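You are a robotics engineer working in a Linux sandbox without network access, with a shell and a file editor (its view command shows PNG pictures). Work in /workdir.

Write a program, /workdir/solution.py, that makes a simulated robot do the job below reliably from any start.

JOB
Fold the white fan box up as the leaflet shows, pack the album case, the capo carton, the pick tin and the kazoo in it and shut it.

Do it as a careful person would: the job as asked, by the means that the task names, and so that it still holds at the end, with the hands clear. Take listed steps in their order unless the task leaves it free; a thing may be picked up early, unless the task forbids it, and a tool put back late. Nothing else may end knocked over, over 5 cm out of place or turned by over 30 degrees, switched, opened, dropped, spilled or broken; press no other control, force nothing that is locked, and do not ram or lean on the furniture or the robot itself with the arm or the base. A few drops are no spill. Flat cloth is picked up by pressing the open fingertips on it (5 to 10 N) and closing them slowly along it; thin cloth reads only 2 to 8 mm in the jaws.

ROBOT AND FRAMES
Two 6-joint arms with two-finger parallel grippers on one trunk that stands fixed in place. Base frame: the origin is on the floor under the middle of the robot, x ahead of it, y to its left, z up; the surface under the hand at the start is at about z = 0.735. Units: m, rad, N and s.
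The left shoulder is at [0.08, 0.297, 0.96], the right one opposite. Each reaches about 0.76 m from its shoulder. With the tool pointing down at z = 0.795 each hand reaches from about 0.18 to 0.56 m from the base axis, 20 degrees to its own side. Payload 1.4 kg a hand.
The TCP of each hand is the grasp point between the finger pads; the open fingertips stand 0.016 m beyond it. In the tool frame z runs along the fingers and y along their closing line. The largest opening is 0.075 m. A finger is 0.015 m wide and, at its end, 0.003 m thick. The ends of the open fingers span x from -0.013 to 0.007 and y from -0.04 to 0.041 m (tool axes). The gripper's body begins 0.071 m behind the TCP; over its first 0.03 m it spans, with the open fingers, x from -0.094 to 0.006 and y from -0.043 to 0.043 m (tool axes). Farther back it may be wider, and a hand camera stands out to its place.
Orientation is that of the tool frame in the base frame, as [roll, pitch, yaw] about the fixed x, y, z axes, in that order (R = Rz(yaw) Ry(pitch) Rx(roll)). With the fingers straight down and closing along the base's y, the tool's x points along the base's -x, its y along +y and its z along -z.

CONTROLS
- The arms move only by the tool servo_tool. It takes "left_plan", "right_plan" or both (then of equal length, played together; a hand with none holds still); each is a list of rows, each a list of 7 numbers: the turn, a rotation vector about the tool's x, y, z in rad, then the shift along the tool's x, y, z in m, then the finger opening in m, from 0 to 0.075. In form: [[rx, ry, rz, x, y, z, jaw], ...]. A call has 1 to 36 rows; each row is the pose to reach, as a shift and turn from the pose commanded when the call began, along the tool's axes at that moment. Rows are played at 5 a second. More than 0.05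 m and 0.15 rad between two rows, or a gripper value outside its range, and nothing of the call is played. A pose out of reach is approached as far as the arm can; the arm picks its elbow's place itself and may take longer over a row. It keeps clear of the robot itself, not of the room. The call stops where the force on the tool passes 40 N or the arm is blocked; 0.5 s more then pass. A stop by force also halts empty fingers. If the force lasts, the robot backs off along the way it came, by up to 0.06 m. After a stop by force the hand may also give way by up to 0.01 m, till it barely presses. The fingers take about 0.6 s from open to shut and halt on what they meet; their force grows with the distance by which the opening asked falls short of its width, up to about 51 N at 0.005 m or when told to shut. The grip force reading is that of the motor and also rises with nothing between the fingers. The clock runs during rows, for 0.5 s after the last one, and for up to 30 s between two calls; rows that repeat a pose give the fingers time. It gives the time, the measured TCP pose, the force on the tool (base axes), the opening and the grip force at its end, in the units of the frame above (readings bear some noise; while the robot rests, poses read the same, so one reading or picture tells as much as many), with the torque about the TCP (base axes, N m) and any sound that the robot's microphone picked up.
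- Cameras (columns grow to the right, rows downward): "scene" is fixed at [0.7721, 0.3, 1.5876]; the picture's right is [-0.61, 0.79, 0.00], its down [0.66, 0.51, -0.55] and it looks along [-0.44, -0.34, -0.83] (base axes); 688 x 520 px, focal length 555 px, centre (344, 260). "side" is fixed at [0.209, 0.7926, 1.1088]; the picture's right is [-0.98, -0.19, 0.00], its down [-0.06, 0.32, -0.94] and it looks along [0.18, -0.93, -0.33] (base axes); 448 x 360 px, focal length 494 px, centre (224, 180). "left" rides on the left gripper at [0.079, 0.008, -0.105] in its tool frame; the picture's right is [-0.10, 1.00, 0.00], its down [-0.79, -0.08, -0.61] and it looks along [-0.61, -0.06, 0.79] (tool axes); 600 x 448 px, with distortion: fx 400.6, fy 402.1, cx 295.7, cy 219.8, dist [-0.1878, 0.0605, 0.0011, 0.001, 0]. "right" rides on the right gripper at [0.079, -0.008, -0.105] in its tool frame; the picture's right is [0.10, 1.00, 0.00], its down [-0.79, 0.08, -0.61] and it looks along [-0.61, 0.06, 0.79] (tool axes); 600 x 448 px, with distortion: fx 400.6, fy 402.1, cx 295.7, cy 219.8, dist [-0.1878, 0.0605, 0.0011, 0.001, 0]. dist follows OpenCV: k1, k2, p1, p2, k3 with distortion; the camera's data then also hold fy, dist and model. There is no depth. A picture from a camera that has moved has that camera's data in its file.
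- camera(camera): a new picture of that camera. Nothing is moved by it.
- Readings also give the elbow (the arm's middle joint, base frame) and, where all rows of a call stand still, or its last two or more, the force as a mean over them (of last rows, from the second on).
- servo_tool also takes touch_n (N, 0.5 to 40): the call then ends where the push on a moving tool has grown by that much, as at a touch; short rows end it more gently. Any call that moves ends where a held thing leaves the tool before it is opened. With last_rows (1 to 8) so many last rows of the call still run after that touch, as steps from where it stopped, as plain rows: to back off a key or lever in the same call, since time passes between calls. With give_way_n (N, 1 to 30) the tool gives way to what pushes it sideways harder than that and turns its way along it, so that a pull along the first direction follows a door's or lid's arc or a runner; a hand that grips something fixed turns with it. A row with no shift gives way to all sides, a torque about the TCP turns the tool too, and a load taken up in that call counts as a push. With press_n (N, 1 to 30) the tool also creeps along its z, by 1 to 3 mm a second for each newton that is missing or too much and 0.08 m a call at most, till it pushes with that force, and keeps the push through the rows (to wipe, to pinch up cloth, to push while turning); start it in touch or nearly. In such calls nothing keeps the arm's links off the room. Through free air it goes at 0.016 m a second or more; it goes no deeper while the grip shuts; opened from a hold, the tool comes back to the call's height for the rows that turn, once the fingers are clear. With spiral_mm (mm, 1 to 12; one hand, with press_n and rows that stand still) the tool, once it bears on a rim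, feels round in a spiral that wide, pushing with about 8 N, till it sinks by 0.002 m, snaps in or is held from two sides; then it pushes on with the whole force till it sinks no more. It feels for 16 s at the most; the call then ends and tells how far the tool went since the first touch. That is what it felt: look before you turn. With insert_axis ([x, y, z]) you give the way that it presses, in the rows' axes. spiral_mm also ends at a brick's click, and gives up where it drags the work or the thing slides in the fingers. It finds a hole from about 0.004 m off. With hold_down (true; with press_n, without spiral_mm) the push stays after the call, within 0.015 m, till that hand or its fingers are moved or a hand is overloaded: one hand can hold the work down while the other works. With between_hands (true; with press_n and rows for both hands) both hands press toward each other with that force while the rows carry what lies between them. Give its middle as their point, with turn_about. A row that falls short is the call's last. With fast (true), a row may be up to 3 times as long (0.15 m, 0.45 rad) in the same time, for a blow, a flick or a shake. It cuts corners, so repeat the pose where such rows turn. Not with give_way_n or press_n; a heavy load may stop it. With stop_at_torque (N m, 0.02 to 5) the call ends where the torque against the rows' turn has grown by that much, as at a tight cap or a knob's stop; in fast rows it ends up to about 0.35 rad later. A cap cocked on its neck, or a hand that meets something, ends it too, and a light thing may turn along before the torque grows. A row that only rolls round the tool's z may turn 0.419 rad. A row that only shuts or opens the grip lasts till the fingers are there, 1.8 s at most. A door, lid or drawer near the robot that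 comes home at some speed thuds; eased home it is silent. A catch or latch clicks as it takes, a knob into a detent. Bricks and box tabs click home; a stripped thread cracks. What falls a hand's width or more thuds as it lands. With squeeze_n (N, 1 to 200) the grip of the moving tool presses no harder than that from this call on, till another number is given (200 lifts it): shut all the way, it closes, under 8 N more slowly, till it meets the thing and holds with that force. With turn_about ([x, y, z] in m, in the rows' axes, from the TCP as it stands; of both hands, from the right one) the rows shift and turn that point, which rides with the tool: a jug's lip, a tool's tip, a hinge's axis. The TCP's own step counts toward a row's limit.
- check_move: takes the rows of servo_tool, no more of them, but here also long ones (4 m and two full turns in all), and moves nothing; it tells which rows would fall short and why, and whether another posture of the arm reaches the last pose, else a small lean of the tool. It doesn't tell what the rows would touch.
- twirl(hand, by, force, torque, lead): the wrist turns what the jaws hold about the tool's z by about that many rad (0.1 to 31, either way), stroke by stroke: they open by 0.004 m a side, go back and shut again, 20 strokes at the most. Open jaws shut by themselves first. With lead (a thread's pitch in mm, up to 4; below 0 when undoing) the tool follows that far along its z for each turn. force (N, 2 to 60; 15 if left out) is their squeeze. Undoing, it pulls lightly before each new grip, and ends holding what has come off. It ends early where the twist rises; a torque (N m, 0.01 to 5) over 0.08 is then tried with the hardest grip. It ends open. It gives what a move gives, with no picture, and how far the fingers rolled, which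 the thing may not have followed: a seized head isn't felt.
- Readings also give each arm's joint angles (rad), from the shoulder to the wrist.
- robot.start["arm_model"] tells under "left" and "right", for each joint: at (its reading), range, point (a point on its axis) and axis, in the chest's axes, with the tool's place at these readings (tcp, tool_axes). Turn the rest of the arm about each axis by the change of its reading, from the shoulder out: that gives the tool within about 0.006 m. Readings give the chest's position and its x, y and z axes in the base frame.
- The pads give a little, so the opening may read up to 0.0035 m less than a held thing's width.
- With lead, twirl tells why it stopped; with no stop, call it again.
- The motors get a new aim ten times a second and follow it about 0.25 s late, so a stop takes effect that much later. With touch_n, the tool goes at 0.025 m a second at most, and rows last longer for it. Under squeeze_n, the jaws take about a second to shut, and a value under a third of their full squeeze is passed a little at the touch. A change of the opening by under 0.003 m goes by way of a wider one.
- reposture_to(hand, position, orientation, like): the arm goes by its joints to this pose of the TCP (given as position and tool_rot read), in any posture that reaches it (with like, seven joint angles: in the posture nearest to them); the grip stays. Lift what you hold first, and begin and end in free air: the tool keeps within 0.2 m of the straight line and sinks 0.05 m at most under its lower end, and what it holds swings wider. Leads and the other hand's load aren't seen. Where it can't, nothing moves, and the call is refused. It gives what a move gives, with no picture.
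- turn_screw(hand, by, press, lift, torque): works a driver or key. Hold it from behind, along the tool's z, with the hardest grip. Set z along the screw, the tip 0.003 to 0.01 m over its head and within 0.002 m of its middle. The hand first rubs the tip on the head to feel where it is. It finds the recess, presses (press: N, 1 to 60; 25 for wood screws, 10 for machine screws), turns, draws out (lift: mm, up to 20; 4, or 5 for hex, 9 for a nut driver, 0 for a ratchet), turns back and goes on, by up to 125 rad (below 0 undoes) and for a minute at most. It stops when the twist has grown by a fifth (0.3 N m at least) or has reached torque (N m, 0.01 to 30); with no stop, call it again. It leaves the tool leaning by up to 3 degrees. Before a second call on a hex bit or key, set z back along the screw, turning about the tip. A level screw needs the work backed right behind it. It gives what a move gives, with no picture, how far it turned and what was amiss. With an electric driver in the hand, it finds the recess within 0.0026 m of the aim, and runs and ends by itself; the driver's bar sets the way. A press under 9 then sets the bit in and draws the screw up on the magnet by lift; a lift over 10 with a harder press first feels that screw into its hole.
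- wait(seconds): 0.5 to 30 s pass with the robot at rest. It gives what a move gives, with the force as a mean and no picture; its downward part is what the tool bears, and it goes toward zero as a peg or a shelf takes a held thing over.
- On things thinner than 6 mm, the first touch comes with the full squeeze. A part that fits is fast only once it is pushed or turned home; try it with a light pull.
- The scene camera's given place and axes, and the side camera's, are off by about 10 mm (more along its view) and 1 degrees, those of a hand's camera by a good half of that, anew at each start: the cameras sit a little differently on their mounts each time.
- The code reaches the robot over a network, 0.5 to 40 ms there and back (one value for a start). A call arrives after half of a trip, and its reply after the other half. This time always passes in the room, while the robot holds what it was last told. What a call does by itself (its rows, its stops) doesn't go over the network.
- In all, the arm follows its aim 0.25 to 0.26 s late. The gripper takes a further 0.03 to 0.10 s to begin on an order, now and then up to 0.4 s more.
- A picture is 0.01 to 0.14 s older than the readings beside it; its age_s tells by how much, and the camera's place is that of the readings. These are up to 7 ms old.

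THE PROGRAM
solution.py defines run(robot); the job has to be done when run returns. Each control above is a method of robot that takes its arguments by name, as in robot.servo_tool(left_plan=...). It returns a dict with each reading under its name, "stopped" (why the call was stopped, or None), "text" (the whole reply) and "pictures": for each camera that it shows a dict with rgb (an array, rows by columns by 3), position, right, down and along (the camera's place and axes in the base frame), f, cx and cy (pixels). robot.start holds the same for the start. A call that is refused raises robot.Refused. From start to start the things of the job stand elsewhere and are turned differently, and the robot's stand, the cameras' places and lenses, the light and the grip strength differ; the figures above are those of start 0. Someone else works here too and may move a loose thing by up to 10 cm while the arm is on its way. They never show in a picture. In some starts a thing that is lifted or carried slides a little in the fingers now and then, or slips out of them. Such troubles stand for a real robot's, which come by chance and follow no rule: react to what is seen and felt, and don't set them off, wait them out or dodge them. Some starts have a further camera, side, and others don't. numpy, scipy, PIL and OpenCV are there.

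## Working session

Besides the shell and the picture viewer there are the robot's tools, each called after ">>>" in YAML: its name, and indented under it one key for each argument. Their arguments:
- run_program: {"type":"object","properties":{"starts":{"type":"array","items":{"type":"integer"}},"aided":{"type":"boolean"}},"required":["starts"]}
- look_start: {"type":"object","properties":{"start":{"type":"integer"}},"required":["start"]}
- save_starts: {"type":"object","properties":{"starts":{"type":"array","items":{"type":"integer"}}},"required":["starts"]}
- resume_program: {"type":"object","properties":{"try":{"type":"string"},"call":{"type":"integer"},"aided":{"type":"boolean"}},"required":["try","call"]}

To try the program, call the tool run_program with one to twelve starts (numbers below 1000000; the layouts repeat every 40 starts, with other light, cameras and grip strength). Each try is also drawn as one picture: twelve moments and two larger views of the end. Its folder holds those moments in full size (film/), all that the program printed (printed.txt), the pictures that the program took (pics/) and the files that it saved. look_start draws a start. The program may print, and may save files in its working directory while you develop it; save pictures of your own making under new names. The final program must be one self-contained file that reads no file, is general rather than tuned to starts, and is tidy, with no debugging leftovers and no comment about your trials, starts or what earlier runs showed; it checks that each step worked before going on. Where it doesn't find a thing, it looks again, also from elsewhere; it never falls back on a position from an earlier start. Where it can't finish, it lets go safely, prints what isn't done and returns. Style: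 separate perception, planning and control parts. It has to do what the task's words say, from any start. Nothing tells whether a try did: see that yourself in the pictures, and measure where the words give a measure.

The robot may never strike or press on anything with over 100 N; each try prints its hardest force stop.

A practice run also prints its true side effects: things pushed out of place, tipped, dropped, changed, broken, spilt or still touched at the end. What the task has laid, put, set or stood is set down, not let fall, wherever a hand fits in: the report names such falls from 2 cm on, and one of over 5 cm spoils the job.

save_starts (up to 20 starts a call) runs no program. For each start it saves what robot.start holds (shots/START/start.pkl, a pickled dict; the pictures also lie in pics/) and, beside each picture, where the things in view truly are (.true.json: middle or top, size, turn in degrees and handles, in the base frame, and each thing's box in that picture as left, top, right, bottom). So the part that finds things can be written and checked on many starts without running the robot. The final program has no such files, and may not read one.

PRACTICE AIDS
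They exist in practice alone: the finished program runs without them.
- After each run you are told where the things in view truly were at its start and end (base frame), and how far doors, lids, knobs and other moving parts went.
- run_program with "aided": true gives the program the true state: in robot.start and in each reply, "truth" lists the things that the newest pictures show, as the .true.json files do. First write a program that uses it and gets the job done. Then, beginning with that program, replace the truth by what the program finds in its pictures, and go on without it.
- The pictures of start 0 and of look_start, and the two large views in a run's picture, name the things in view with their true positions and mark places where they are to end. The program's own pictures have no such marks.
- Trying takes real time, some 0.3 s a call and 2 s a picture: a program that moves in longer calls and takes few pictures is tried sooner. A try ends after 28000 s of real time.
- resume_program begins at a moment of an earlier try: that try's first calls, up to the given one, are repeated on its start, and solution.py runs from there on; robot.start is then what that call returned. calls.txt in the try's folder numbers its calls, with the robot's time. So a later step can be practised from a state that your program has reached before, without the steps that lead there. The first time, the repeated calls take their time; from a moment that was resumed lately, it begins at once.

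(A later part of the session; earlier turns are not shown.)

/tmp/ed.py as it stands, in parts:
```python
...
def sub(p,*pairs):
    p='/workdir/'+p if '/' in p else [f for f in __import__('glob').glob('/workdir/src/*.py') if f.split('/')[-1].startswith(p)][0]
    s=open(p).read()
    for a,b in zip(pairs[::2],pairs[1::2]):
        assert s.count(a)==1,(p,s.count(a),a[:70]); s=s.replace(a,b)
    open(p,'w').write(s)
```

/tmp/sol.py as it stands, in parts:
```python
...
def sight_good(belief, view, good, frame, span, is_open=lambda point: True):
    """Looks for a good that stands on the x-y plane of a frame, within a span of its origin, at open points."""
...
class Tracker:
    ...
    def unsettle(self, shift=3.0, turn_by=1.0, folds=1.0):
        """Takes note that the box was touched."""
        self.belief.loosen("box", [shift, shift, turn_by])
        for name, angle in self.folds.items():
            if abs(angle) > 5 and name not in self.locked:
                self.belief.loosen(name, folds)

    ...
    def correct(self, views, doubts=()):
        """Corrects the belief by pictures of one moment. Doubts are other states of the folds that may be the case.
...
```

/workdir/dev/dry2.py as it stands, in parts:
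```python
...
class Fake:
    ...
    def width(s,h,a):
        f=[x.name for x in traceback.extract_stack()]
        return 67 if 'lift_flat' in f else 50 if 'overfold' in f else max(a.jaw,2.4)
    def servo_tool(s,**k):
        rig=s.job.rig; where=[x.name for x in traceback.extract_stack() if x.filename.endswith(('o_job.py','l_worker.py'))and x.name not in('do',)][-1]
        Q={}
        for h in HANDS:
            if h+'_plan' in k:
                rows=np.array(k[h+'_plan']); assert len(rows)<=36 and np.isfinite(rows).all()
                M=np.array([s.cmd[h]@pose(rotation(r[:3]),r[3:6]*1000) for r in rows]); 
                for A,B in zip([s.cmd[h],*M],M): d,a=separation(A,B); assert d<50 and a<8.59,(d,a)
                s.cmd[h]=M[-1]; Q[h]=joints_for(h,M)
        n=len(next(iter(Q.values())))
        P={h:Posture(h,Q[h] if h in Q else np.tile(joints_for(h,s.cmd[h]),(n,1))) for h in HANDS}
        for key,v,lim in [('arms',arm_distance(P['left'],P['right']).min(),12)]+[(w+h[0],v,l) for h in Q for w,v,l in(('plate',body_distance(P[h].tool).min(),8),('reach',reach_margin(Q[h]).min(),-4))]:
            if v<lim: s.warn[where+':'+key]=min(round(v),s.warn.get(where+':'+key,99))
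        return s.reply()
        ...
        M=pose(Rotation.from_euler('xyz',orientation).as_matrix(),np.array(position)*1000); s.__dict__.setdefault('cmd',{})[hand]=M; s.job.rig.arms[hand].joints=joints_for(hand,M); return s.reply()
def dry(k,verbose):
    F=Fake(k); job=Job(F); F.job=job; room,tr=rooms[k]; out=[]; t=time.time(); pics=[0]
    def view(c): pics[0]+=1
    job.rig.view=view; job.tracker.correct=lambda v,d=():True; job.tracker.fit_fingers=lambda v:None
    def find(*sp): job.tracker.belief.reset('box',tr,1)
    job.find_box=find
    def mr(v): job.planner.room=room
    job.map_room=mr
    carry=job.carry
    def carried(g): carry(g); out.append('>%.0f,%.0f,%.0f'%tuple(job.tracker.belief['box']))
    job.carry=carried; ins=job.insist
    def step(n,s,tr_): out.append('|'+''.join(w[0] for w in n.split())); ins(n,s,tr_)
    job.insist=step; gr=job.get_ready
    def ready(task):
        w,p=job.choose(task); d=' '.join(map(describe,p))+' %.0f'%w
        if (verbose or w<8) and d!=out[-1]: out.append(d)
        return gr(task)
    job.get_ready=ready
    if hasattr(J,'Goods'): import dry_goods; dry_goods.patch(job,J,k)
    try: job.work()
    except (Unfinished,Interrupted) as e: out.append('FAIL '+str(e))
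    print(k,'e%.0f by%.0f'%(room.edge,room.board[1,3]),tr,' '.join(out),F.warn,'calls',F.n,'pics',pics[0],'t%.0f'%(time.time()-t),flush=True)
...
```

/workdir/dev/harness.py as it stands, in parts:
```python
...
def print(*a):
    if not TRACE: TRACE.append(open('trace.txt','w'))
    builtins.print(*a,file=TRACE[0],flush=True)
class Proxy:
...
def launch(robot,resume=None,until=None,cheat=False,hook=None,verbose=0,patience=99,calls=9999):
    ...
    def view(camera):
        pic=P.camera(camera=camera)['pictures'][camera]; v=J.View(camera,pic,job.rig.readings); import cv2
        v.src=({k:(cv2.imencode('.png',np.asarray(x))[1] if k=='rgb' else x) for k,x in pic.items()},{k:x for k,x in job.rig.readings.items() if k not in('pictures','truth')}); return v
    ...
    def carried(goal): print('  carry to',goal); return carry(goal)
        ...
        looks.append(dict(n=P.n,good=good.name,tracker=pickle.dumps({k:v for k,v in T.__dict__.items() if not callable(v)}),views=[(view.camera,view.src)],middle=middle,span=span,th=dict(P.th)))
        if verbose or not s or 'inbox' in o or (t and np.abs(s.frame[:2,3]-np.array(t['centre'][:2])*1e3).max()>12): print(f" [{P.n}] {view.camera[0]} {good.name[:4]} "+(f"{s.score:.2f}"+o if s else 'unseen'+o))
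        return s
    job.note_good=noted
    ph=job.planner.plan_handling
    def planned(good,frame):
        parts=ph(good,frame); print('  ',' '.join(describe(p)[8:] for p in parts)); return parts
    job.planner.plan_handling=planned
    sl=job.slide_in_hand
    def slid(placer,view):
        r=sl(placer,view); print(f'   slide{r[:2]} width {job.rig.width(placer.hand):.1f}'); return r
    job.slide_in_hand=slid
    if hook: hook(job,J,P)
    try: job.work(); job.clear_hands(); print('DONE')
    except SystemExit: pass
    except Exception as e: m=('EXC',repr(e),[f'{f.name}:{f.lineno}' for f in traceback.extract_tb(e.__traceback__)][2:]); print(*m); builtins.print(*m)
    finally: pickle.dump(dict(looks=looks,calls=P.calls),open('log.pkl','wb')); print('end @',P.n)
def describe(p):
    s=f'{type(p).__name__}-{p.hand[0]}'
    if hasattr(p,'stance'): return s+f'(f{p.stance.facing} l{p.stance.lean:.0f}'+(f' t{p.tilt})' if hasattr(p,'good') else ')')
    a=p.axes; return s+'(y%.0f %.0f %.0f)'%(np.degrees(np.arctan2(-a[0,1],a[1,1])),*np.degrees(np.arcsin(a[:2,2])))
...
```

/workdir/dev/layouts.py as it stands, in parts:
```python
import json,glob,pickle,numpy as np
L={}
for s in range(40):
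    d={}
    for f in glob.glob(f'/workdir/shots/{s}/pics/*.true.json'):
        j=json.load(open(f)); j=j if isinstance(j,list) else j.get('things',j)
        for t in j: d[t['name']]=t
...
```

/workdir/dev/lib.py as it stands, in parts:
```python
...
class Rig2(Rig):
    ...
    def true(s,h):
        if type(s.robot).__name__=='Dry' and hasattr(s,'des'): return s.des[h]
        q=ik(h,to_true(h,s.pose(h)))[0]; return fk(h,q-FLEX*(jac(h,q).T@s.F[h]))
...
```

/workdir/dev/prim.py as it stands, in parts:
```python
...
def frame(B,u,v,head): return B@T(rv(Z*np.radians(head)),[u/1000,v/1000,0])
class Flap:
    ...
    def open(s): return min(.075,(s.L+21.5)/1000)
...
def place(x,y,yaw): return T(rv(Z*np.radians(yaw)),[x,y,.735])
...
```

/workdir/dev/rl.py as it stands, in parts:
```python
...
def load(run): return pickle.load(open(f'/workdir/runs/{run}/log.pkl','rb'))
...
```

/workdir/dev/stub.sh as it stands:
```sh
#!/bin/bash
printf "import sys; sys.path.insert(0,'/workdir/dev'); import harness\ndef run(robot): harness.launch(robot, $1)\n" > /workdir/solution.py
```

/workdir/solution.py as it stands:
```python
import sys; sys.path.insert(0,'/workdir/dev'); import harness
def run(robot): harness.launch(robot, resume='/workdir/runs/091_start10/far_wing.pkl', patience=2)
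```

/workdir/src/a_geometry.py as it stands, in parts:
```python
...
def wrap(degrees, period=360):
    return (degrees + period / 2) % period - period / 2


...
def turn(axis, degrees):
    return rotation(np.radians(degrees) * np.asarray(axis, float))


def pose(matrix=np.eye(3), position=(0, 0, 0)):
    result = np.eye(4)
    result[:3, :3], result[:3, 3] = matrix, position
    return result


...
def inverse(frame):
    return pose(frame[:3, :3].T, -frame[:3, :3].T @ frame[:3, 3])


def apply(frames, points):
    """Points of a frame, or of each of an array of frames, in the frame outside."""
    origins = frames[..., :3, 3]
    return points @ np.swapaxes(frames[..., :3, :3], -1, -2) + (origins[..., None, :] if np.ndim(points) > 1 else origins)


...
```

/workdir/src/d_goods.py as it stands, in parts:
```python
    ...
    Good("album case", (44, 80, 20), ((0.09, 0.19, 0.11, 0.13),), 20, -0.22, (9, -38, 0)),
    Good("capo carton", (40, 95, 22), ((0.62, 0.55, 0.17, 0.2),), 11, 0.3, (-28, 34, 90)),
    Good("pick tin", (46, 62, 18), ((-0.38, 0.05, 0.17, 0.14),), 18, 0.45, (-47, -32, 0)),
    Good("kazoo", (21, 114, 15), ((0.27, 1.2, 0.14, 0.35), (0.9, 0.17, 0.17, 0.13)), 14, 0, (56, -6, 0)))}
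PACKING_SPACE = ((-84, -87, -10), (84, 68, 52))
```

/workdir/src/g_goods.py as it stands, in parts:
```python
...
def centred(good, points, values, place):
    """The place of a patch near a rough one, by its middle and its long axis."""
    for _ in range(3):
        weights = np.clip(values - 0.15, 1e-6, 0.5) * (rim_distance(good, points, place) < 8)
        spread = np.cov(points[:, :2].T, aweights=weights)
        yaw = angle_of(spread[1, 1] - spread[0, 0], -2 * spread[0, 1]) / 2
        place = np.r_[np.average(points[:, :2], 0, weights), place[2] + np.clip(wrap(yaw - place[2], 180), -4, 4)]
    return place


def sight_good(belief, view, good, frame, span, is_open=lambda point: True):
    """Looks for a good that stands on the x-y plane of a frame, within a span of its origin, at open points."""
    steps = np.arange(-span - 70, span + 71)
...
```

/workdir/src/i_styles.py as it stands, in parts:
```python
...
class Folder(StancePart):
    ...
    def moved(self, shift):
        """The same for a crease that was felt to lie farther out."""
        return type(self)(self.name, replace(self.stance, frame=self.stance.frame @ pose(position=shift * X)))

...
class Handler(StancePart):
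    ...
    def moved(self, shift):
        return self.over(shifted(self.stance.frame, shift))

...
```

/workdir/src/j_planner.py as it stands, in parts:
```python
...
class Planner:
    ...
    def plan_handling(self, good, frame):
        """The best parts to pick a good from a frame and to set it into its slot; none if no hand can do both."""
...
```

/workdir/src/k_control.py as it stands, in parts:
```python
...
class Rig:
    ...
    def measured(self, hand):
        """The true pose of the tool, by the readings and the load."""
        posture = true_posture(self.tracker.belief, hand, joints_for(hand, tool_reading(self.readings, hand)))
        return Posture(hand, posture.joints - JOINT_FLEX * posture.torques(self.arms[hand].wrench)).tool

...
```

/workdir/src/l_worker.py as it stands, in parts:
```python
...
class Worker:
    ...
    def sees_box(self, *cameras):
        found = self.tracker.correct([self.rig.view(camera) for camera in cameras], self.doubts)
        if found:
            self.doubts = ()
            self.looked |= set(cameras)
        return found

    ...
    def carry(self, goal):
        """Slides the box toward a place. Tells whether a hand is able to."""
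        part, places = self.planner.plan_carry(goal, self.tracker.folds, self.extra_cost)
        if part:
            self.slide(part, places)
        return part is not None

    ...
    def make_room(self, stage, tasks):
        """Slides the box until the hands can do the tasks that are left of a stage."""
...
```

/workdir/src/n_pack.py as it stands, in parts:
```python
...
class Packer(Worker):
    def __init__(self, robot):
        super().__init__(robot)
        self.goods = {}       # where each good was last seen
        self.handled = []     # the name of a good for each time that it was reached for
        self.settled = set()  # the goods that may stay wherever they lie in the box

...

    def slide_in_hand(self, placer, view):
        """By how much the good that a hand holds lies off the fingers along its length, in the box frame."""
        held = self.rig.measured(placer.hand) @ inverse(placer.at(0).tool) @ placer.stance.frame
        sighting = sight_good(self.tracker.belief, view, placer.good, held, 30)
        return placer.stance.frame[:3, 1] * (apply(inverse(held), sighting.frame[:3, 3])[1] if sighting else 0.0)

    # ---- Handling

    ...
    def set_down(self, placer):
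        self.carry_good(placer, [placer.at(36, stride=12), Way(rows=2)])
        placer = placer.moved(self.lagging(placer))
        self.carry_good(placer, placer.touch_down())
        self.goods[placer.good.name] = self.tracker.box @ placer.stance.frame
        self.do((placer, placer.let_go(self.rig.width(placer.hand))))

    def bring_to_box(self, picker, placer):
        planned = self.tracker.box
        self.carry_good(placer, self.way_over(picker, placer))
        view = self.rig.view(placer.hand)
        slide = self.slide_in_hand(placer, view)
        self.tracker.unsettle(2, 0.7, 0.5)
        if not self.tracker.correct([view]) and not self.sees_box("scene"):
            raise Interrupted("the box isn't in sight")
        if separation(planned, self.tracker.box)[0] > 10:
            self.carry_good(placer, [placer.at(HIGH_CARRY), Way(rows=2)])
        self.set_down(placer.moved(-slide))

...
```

```bash
cd /workdir && python dev/rg.py 096 378 380 388 392 && cp dev/v/a.png dev/v/b.png && python dev/rg.py 096 402:a 402:p 402:k 405:a && python -c "
import cv2,numpy as np
cv2.imwrite('/workdir/dev/v/a.png',np.vstack([cv2.imread('/workdir/dev/v/b.png'),cv2.imread('/workdir/dev/v/a.png')]))"
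```

```text
378 0.62 [-6.  8. -2.]
380 0.61 [-6.  8. -2.]
388 0.73 [-10. -15.  -1.]
392 0.71 [-16. -16.  -0.]
402:a none
402:p none
402:k 0.57 [-22.   4.   6.]
405:a 0.72 [-14.   2.  -2.]
```

View /workdir/dev/v/a.png

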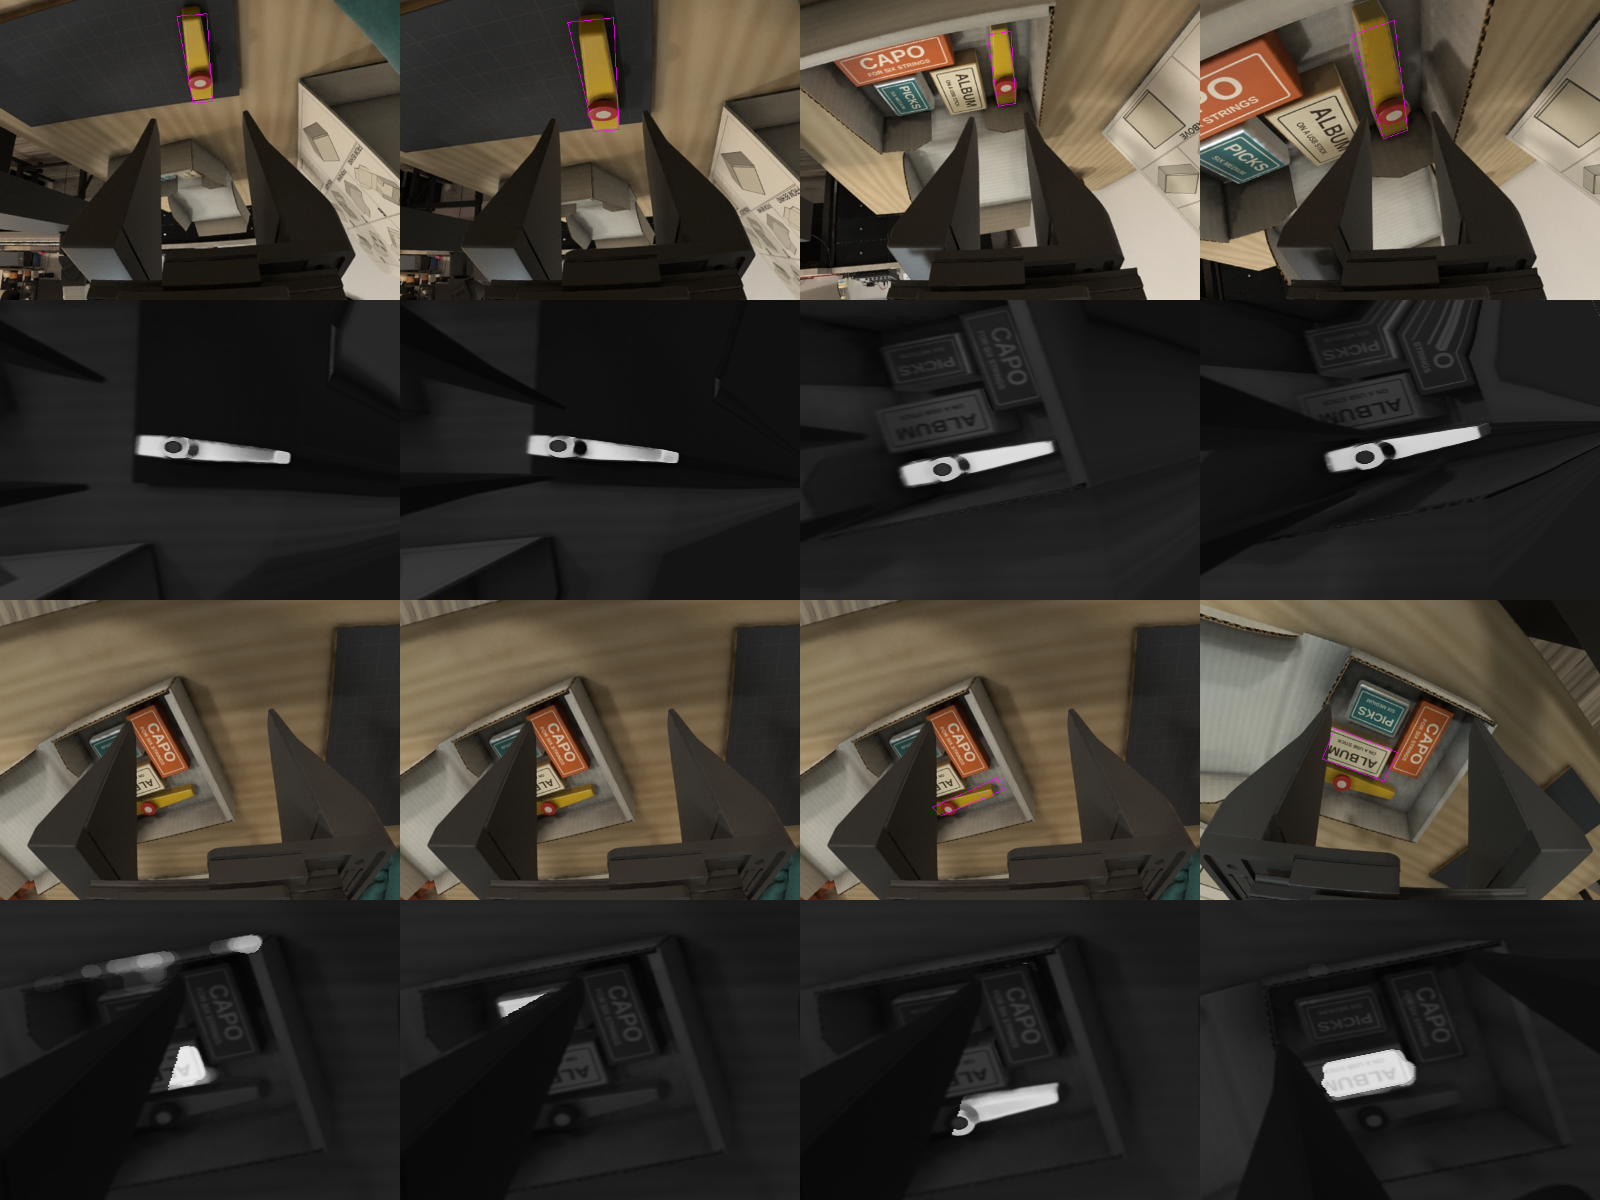

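```bash
cd /workdir && PYTHONPATH=dev python - <<'E'
from ed import sub
sub('g_go','''        place = np.r_[np.average(points[:, :2], 0, weights), place[2] + np.clip(wrap(yaw - place[2], 180), -4, 4)]
    return place
''','''        place = np.r_[np.average(points[:, :2], 0, weights), place[2] + np.clip(wrap(yaw - place[2], 180), -4, 4)]
    # A patch that tapers has its middle between its ends.
    axis = turn(Z, place[2])[:2, 1]
    ends = np.percentile((points[weights > 0.5 * weights.max(), :2] - place[:2]) @ axis, (1, 99))
    return place + np.r_[ends.mean() * axis, 0]
''')
sub('n_','''    def slide_in_hand(self, placer, view):
        """By how much the good that a hand holds lies off the fingers along its length, in the box frame."""
        held = self.rig.measured(placer.hand) @ inverse(placer.at(0).tool) @ placer.stance.frame
        sighting = sight_good(self.tracker.belief, view, placer.good, held, 30)
        return placer.stance.frame[:3, 1] * (apply(inverse(held), sighting.frame[:3, 3])[1] if sighting else 0.0)

''','',
'''        view = self.rig.view(placer.hand)
        slide = self.slide_in_hand(placer, view)
        self.tracker.unsettle(2, 0.7, 0.5)
        if not self.tracker.correct([view]) and not self.sees_box("scene"):''','''        self.tracker.unsettle(2, 0.7, 0.5)
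        if not self.sees_box(placer.hand) and not self.sees_box("scene"):''',
'self.set_down(placer.moved(-slide))','self.set_down(placer)',
'self.settled = set()  # the goods that may stay wherever they lie in the box','self.settled = {list(GOODS)[-1]}   # the goods that may stay wherever they lie in the box')
sub('d_','(-28, 34, 90)','(-26, 34, 90)')
sub('dev/harness.py','''    sl=job.slide_in_hand
    def slid(placer,view):
        r=sl(placer,view); print(f'   slide{r[:2]} width {job.rig.width(placer.hand):.1f}'); return r
    job.slide_in_hand=slid
''','')
sub('dev/dry2.py',"def carried(g): carry(g); out.append('>%.0f,%.0f,%.0f'%tuple(job.tracker.belief['box']))","def carried(g): r=carry(g); out.append('>%.0f,%.0f,%.0f'%tuple(job.tracker.belief['box'])); return r",
"('o_job.py','l_worker.py')","('m_fold.py','n_pack.py','l_worker.py')",
"return 67 if 'lift_flat' in f","return max(a.jaw,70) if 'lift_flat' in f",
"def step(n,s,tr_): out","def step(n,s,tr_):\n        if n in GOODS:\n            job.make_room(n,[job.planner.stages[o][0] for o in list(GOODS)[list(GOODS).index(n):]]); t=[t for t in TR(k) if t['name']==n]\n            p=t and job.planner.plan_handling(GOODS[n],pose(turn(Z,t[0]['yaw']+90),(*np.array(t[0]['centre'][:2])*1e3,744))); out.append('|'+n[0]+':'+(' '.join(describe(x)[8:] for x in p) if p else 'NONE' if t else '?')); return\n        if n=='contents': return\n        out",
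"def dry(k,verbose):","import json,glob\ndef TR(k):\n    o=[]\n    for f in glob.glob(f'/workdir/shots/{k}/**/*scene*.true.json',recursive=True): d=json.load(open(f)); o+=d if isinstance(d,list) else d.get('things',d.get('truth'))\n    return o\ndef dry(k,verbose):")
E
python dev/rg.py 096 378 380 388 392 400 350 362 374; python dev/rg.py 090 350 352 360 362 364 372; grep -n "sight_good\|def sight" src/*.py; time python dev/dry2.py 0 19
```

```text
378 0.62 [-6. 14. -2.]
380 0.61 [-6. 10. -2.]
388 0.73 [-11. -12.  -1.]
392 0.71 [-17. -14.  -0.]
400 0.76 [-12.  -9.  -0.]
350 0.83 [-13.  -8.  -7.]
362 0.91 [-0. -7. -3.]
374 0.78 [-14.  -8.  -3.]
350 0.72 [-7. 12. -0.]
352 0.72 [-7. 15. -0.]
360 0.79 [-1. -1.  1.]
362 0.82 [-3. -5.  1.]
364 0.79 [-5. -7.  1.]
372 0.8 [-3. -2.  1.]
src/g_goods.py:75:def sight_good(belief, view, good, frame, span, is_open=lambda point: True):
src/g_goods.py:94:def sight_resting_good(belief, room, view, good, middle, span):
src/g_goods.py:97:    sighting = sight_good(belief, view, good, plane, span, lambda points: room.thing_distance(points) > 0)
19 e340 by92 [ 471. -325.   -7.] |fw >422,-270,-7 |nw >444,-320,-7 >444,-320,-7 >444,-320,-7 >444,-320,-7 >445,-220,-7 >445,-220,-7 Bender-r(f1 l-10) 1 |nbe |fbe |ffe >395,-270,0 |nfe |fw |wt >395,-120,10 |iw |bw |nw |fw |f |t |a:l(f-1 l29 t0) l(f-1 l29 t6) |c:l(f-1 l15 t18) l(f-1 l15 t0) |p:l(f-1 l29 t0) l(f-1 l29 t0) |k:l(f-1 l29 t30) l(f-1 l29 t6) |l {} calls 234 pics 108 t41
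real	0m41.371s
user	0m40.198s
sys	0m1.347s
```

```bash
cd /workdir && python dev/rg.py 096 340 342 352 354 364 366 376; python dev/rg.py 090 314 316 326 328 338 340 ; python - <<'E'
import pickle,numpy as np
for r,ns in(('096_start10',(376,380,388)),('090_start0',(350,352,360))):
    L=pickle.load(open(f'runs/{r}/log.pkl','rb'))['looks']
    for l in L:
        if l['n'] in ns and 'good' in l: print(l['n'],l['th']['kazoo'])
E
(python dev/dry2.py 0 $(seq 0 39) > /tmp/dry.txt 2>&1 &)
```

```text
340 0.69 [-5.  5. -1.]
342 0.69 [-5. -2.  0.]
352 0.87 [-6. -2. -2.]
354 0.84 [-7. -7. -2.]
364 0.73 [-4.  3. -1.]
366 0.75 [-5. -2. -2.]
376 0.61 [-6.  9. -2.]
314 0.7 [-7.  8.  0.]
316 0.7 [-4.  2.  6.]
326 0.89 [-5.  5.  1.]
328 0.85 [-6.  0.  1.]
338 0.73 [-3.  3.  1.]
340 0.78 [-3. -1.  2.]
376 {'name': 'kazoo', 'centre': [0.504, 0.156, 0.756], 'size': [0.114, 0.024, 0.024], 'yaw': -95.0, 'tilt': 0, 'foot_top_z': [0.744, 0.768]}
380 {'name': 'kazoo', 'centre': [0.504, 0.156, 0.756], 'size': [0.114, 0.024, 0.024], 'yaw': -95.0, 'tilt': 0, 'foot_top_z': [0.744, 0.768]}
388 {'name': 'kazoo', 'centre': [0.452, -0.161, 0.75], 'size': [0.114, 0.024, 0.024], 'yaw': -74.0, 'tilt': 0, 'foot_top_z': [0.738, 0.762]}
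350 {'name': 'kazoo', 'centre': [0.501, 0.274, 0.756], 'size': [0.114, 0.024, 0.024], 'yaw': -86.0, 'tilt': 0, 'foot_top_z': [0.744, 0.768]}
352 {'name': 'kazoo', 'centre': [0.501, 0.274, 0.756], 'size': [0.114, 0.024, 0.024], 'yaw': -86.0, 'tilt': 0, 'foot_top_z': [0.744, 0.768]}
360 {'name': 'kazoo', 'centre': [0.459, -0.12, 0.75], 'size': [0.114, 0.024, 0.024], 'yaw': -83.0, 'tilt': 0, 'foot_top_z': [0.738, 0.762]}
```

```bash
cd /workdir && sed -i 's/(0.9, 0.17, 0.17, 0.13)), 14, 0, (56, -6, 0))/(0.9, 0.17, 0.17, 0.13)), 7, 0, (56, -6, 0))/' src/d_goods.py && python dev/rg.py 096 376 378 380 388 392 400; python dev/rg.py 090 350 352 360 362 364 372; dev/stub.sh "patience=2, calls=900"; cat solution.py
```

```text
376 0.63 [-7.  1. -2.]
378 0.62 [-7.  6. -2.]
380 0.62 [-8.  0. -2.]
388 0.74 [ -8. -20.  -1.]
392 0.7 [-12. -24.  -0.]
400 0.75 [-10. -16.  -0.]
350 0.74 [-6.  4. -0.]
352 0.73 [-7.  5.  0.]
360 0.79 [ -0. -10.   1.]
362 0.82 [  0. -13.   1.]
364 0.82 [ -3. -14.   1.]
372 0.82 [-2. -8.  1.]
import sys; sys.path.insert(0,'/workdir/dev'); import harness
def run(robot): harness.launch(robot, patience=2, calls=900)
```

```bash
cd /workdir && sed -i 's/PACKING_SPACE = ((-84, -87, -10)/PACKING_SPACE = ((-84, -92, -10)/' src/d_goods.py && sleep 420; cat /tmp/dry.txt | cut -c1-420
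```

```text
0 e190 by259 [335. -64.   8.] |fw |nw >395,-170,0 |nbe |fbe |ffe >420,-145,10 |nfe |fw |wt >470,-20,-20 |iw |bw |nw |fw |f |t |a:l(f-1 l15 t0) l(f-1 l15 t12) |c:l(f-1 l15 t0) l(f-1 l15 t0) |p:l(f-1 l15 t0) l(f-1 l15 t0) |k:l(f-1 l15 t0) l(f-1 l15 t18) |l {} calls 225 pics 103 t65
1 e240 by252 [456. -89.  16.] |nw >396,-245,16 |fw |nbe |fbe |ffe |nfe >495,-120,-20 |fw |wt |iw |bw |nw |fw |f |t >370,-20,-10 |a:l(f-1 l15 t0) l(f-1 l15 t0) |c:l(f-1 l15 t0) l(f-1 l15 t0) |p:l(f-1 l15 t0) l(f-1 l15 t0) |k:l(f-1 l15 t6) l(f-1 l15 t0) |l {} calls 225 pics 104 t71
2 e340 by220 [ 492. -147.   33.] |nw >445,-320,33 |fw |nbe |fbe >395,-120,0 |ffe |nfe |fw |wt |iw |bw |nw >395,-120,20 |fw |f |t |a:l(f-1 l29 t0) l(f-1 l29 t0) |c:l(f-1 l22 t6) l(f-1 l22 t0) |p:l(f-1 l29 t0) l(f-1 l29 t0) |k:l(f-1 l29 t24) l(f-1 l29 t0) |l >420,-95,10 {} calls 233 pics 107 t47
3 e190 by220 [347. -75. -35.] |fw |nw |nbe >420,-145,10 |fbe |ffe |nfe |fw |wt >470,-45,-20 |iw |bw |nw |fw |f |t |a:l(f-1 l22 t0) l(f-1 l22 t12) |c:l(f-1 l15 t0) l(f-1 l15 t0) |p:l(f-1 l22 t0) l(f-1 l22 t0) |k:l(f-1 l22 t0) l(f-1 l22 t18) |l {} calls 221 pics 101 t67
4 e190 by170 [ 381. -185.  -42.] |fw |nw |nbe >420,-145,10 |fbe |ffe |nfe |fw |wt >395,-120,10 |iw |bw |nw |fw |f |t |a:l(f-1 l29 t0) l(f-1 l29 t6) |c:l(f-1 l15 t0) l(f-1 l15 t0) |p:l(f-1 l29 t0) l(f-1 l29 t0) |k:l(f-1 l29 t0) l(f-1 l29 t6) |l {} calls 220 pics 101 t53
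5 e190 by170 [ 381. -148.   28.] |fw |nw |nbe >420,-145,10 |fbe |ffe |nfe |fw |wt >395,-120,10 |iw |bw |nw |fw |f |t |a:l(f-1 l29 t0) l(f-1 l29 t6) |c:l(f-1 l15 t0) l(f-1 l15 t0) |p:l(f-1 l29 t0) l(f-1 l29 t0) |k:l(f-1 l29 t0) l(f-1 l29 t6) |l {'lift_further:plater': 3, 'bend:plater': 7} calls 221 pics 102 t51
6 e240 by120 [ 452. -175.    1.] |fw >397,-195,1 |nw |nbe |fbe |ffe |nfe |fw |wt >395,-170,-10 |iw |bw |nw >370,-120,20 |fw |f |t |a:l(f-1 l29 t0) l(f-1 l29 t0) |c:l(f-1 l8 t0) l(f-1 l8 t0) |p:l(f-1 l22 t0) l(f-1 l22 t0) |k:l(f-1 l29 t6) l(f-1 l29 t0) |l >420,-95,10 {'fold_ear:arms': 12} calls 234 pics 107 t48
7 e140 by187 [ 314. -117.   -7.] |fw |nw >395,-345,-0 |nbe |fbe |ffe |nfe |fw >395,-195,-0 |wt >420,-95,10 |iw |bw |nw |fw |f |t |a:l(f-1 l29 t0) l(f-1 l29 t6) |c:l(f-1 l15 t0) l(f-1 l15 t0) |p:l(f-1 l29 t-18) l(f-1 l29 t0) |k:l(f-1 l29 t0) l(f-1 l29 t6) |l {} calls 228 pics 105 t48
```

```bash
cd /workdir && cat solution.py && grep -n "PACKING_SPACE =" src/d_goods.py && wc -l /tmp/dry.txt && pgrep -af dry2
```

```text
import sys; sys.path.insert(0,'/workdir/dev'); import harness
def run(robot): harness.launch(robot, patience=2, calls=900)
32:PACKING_SPACE = ((-84, -92, -10), (84, 68, 52))
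18 /tmp/dry.txt
```

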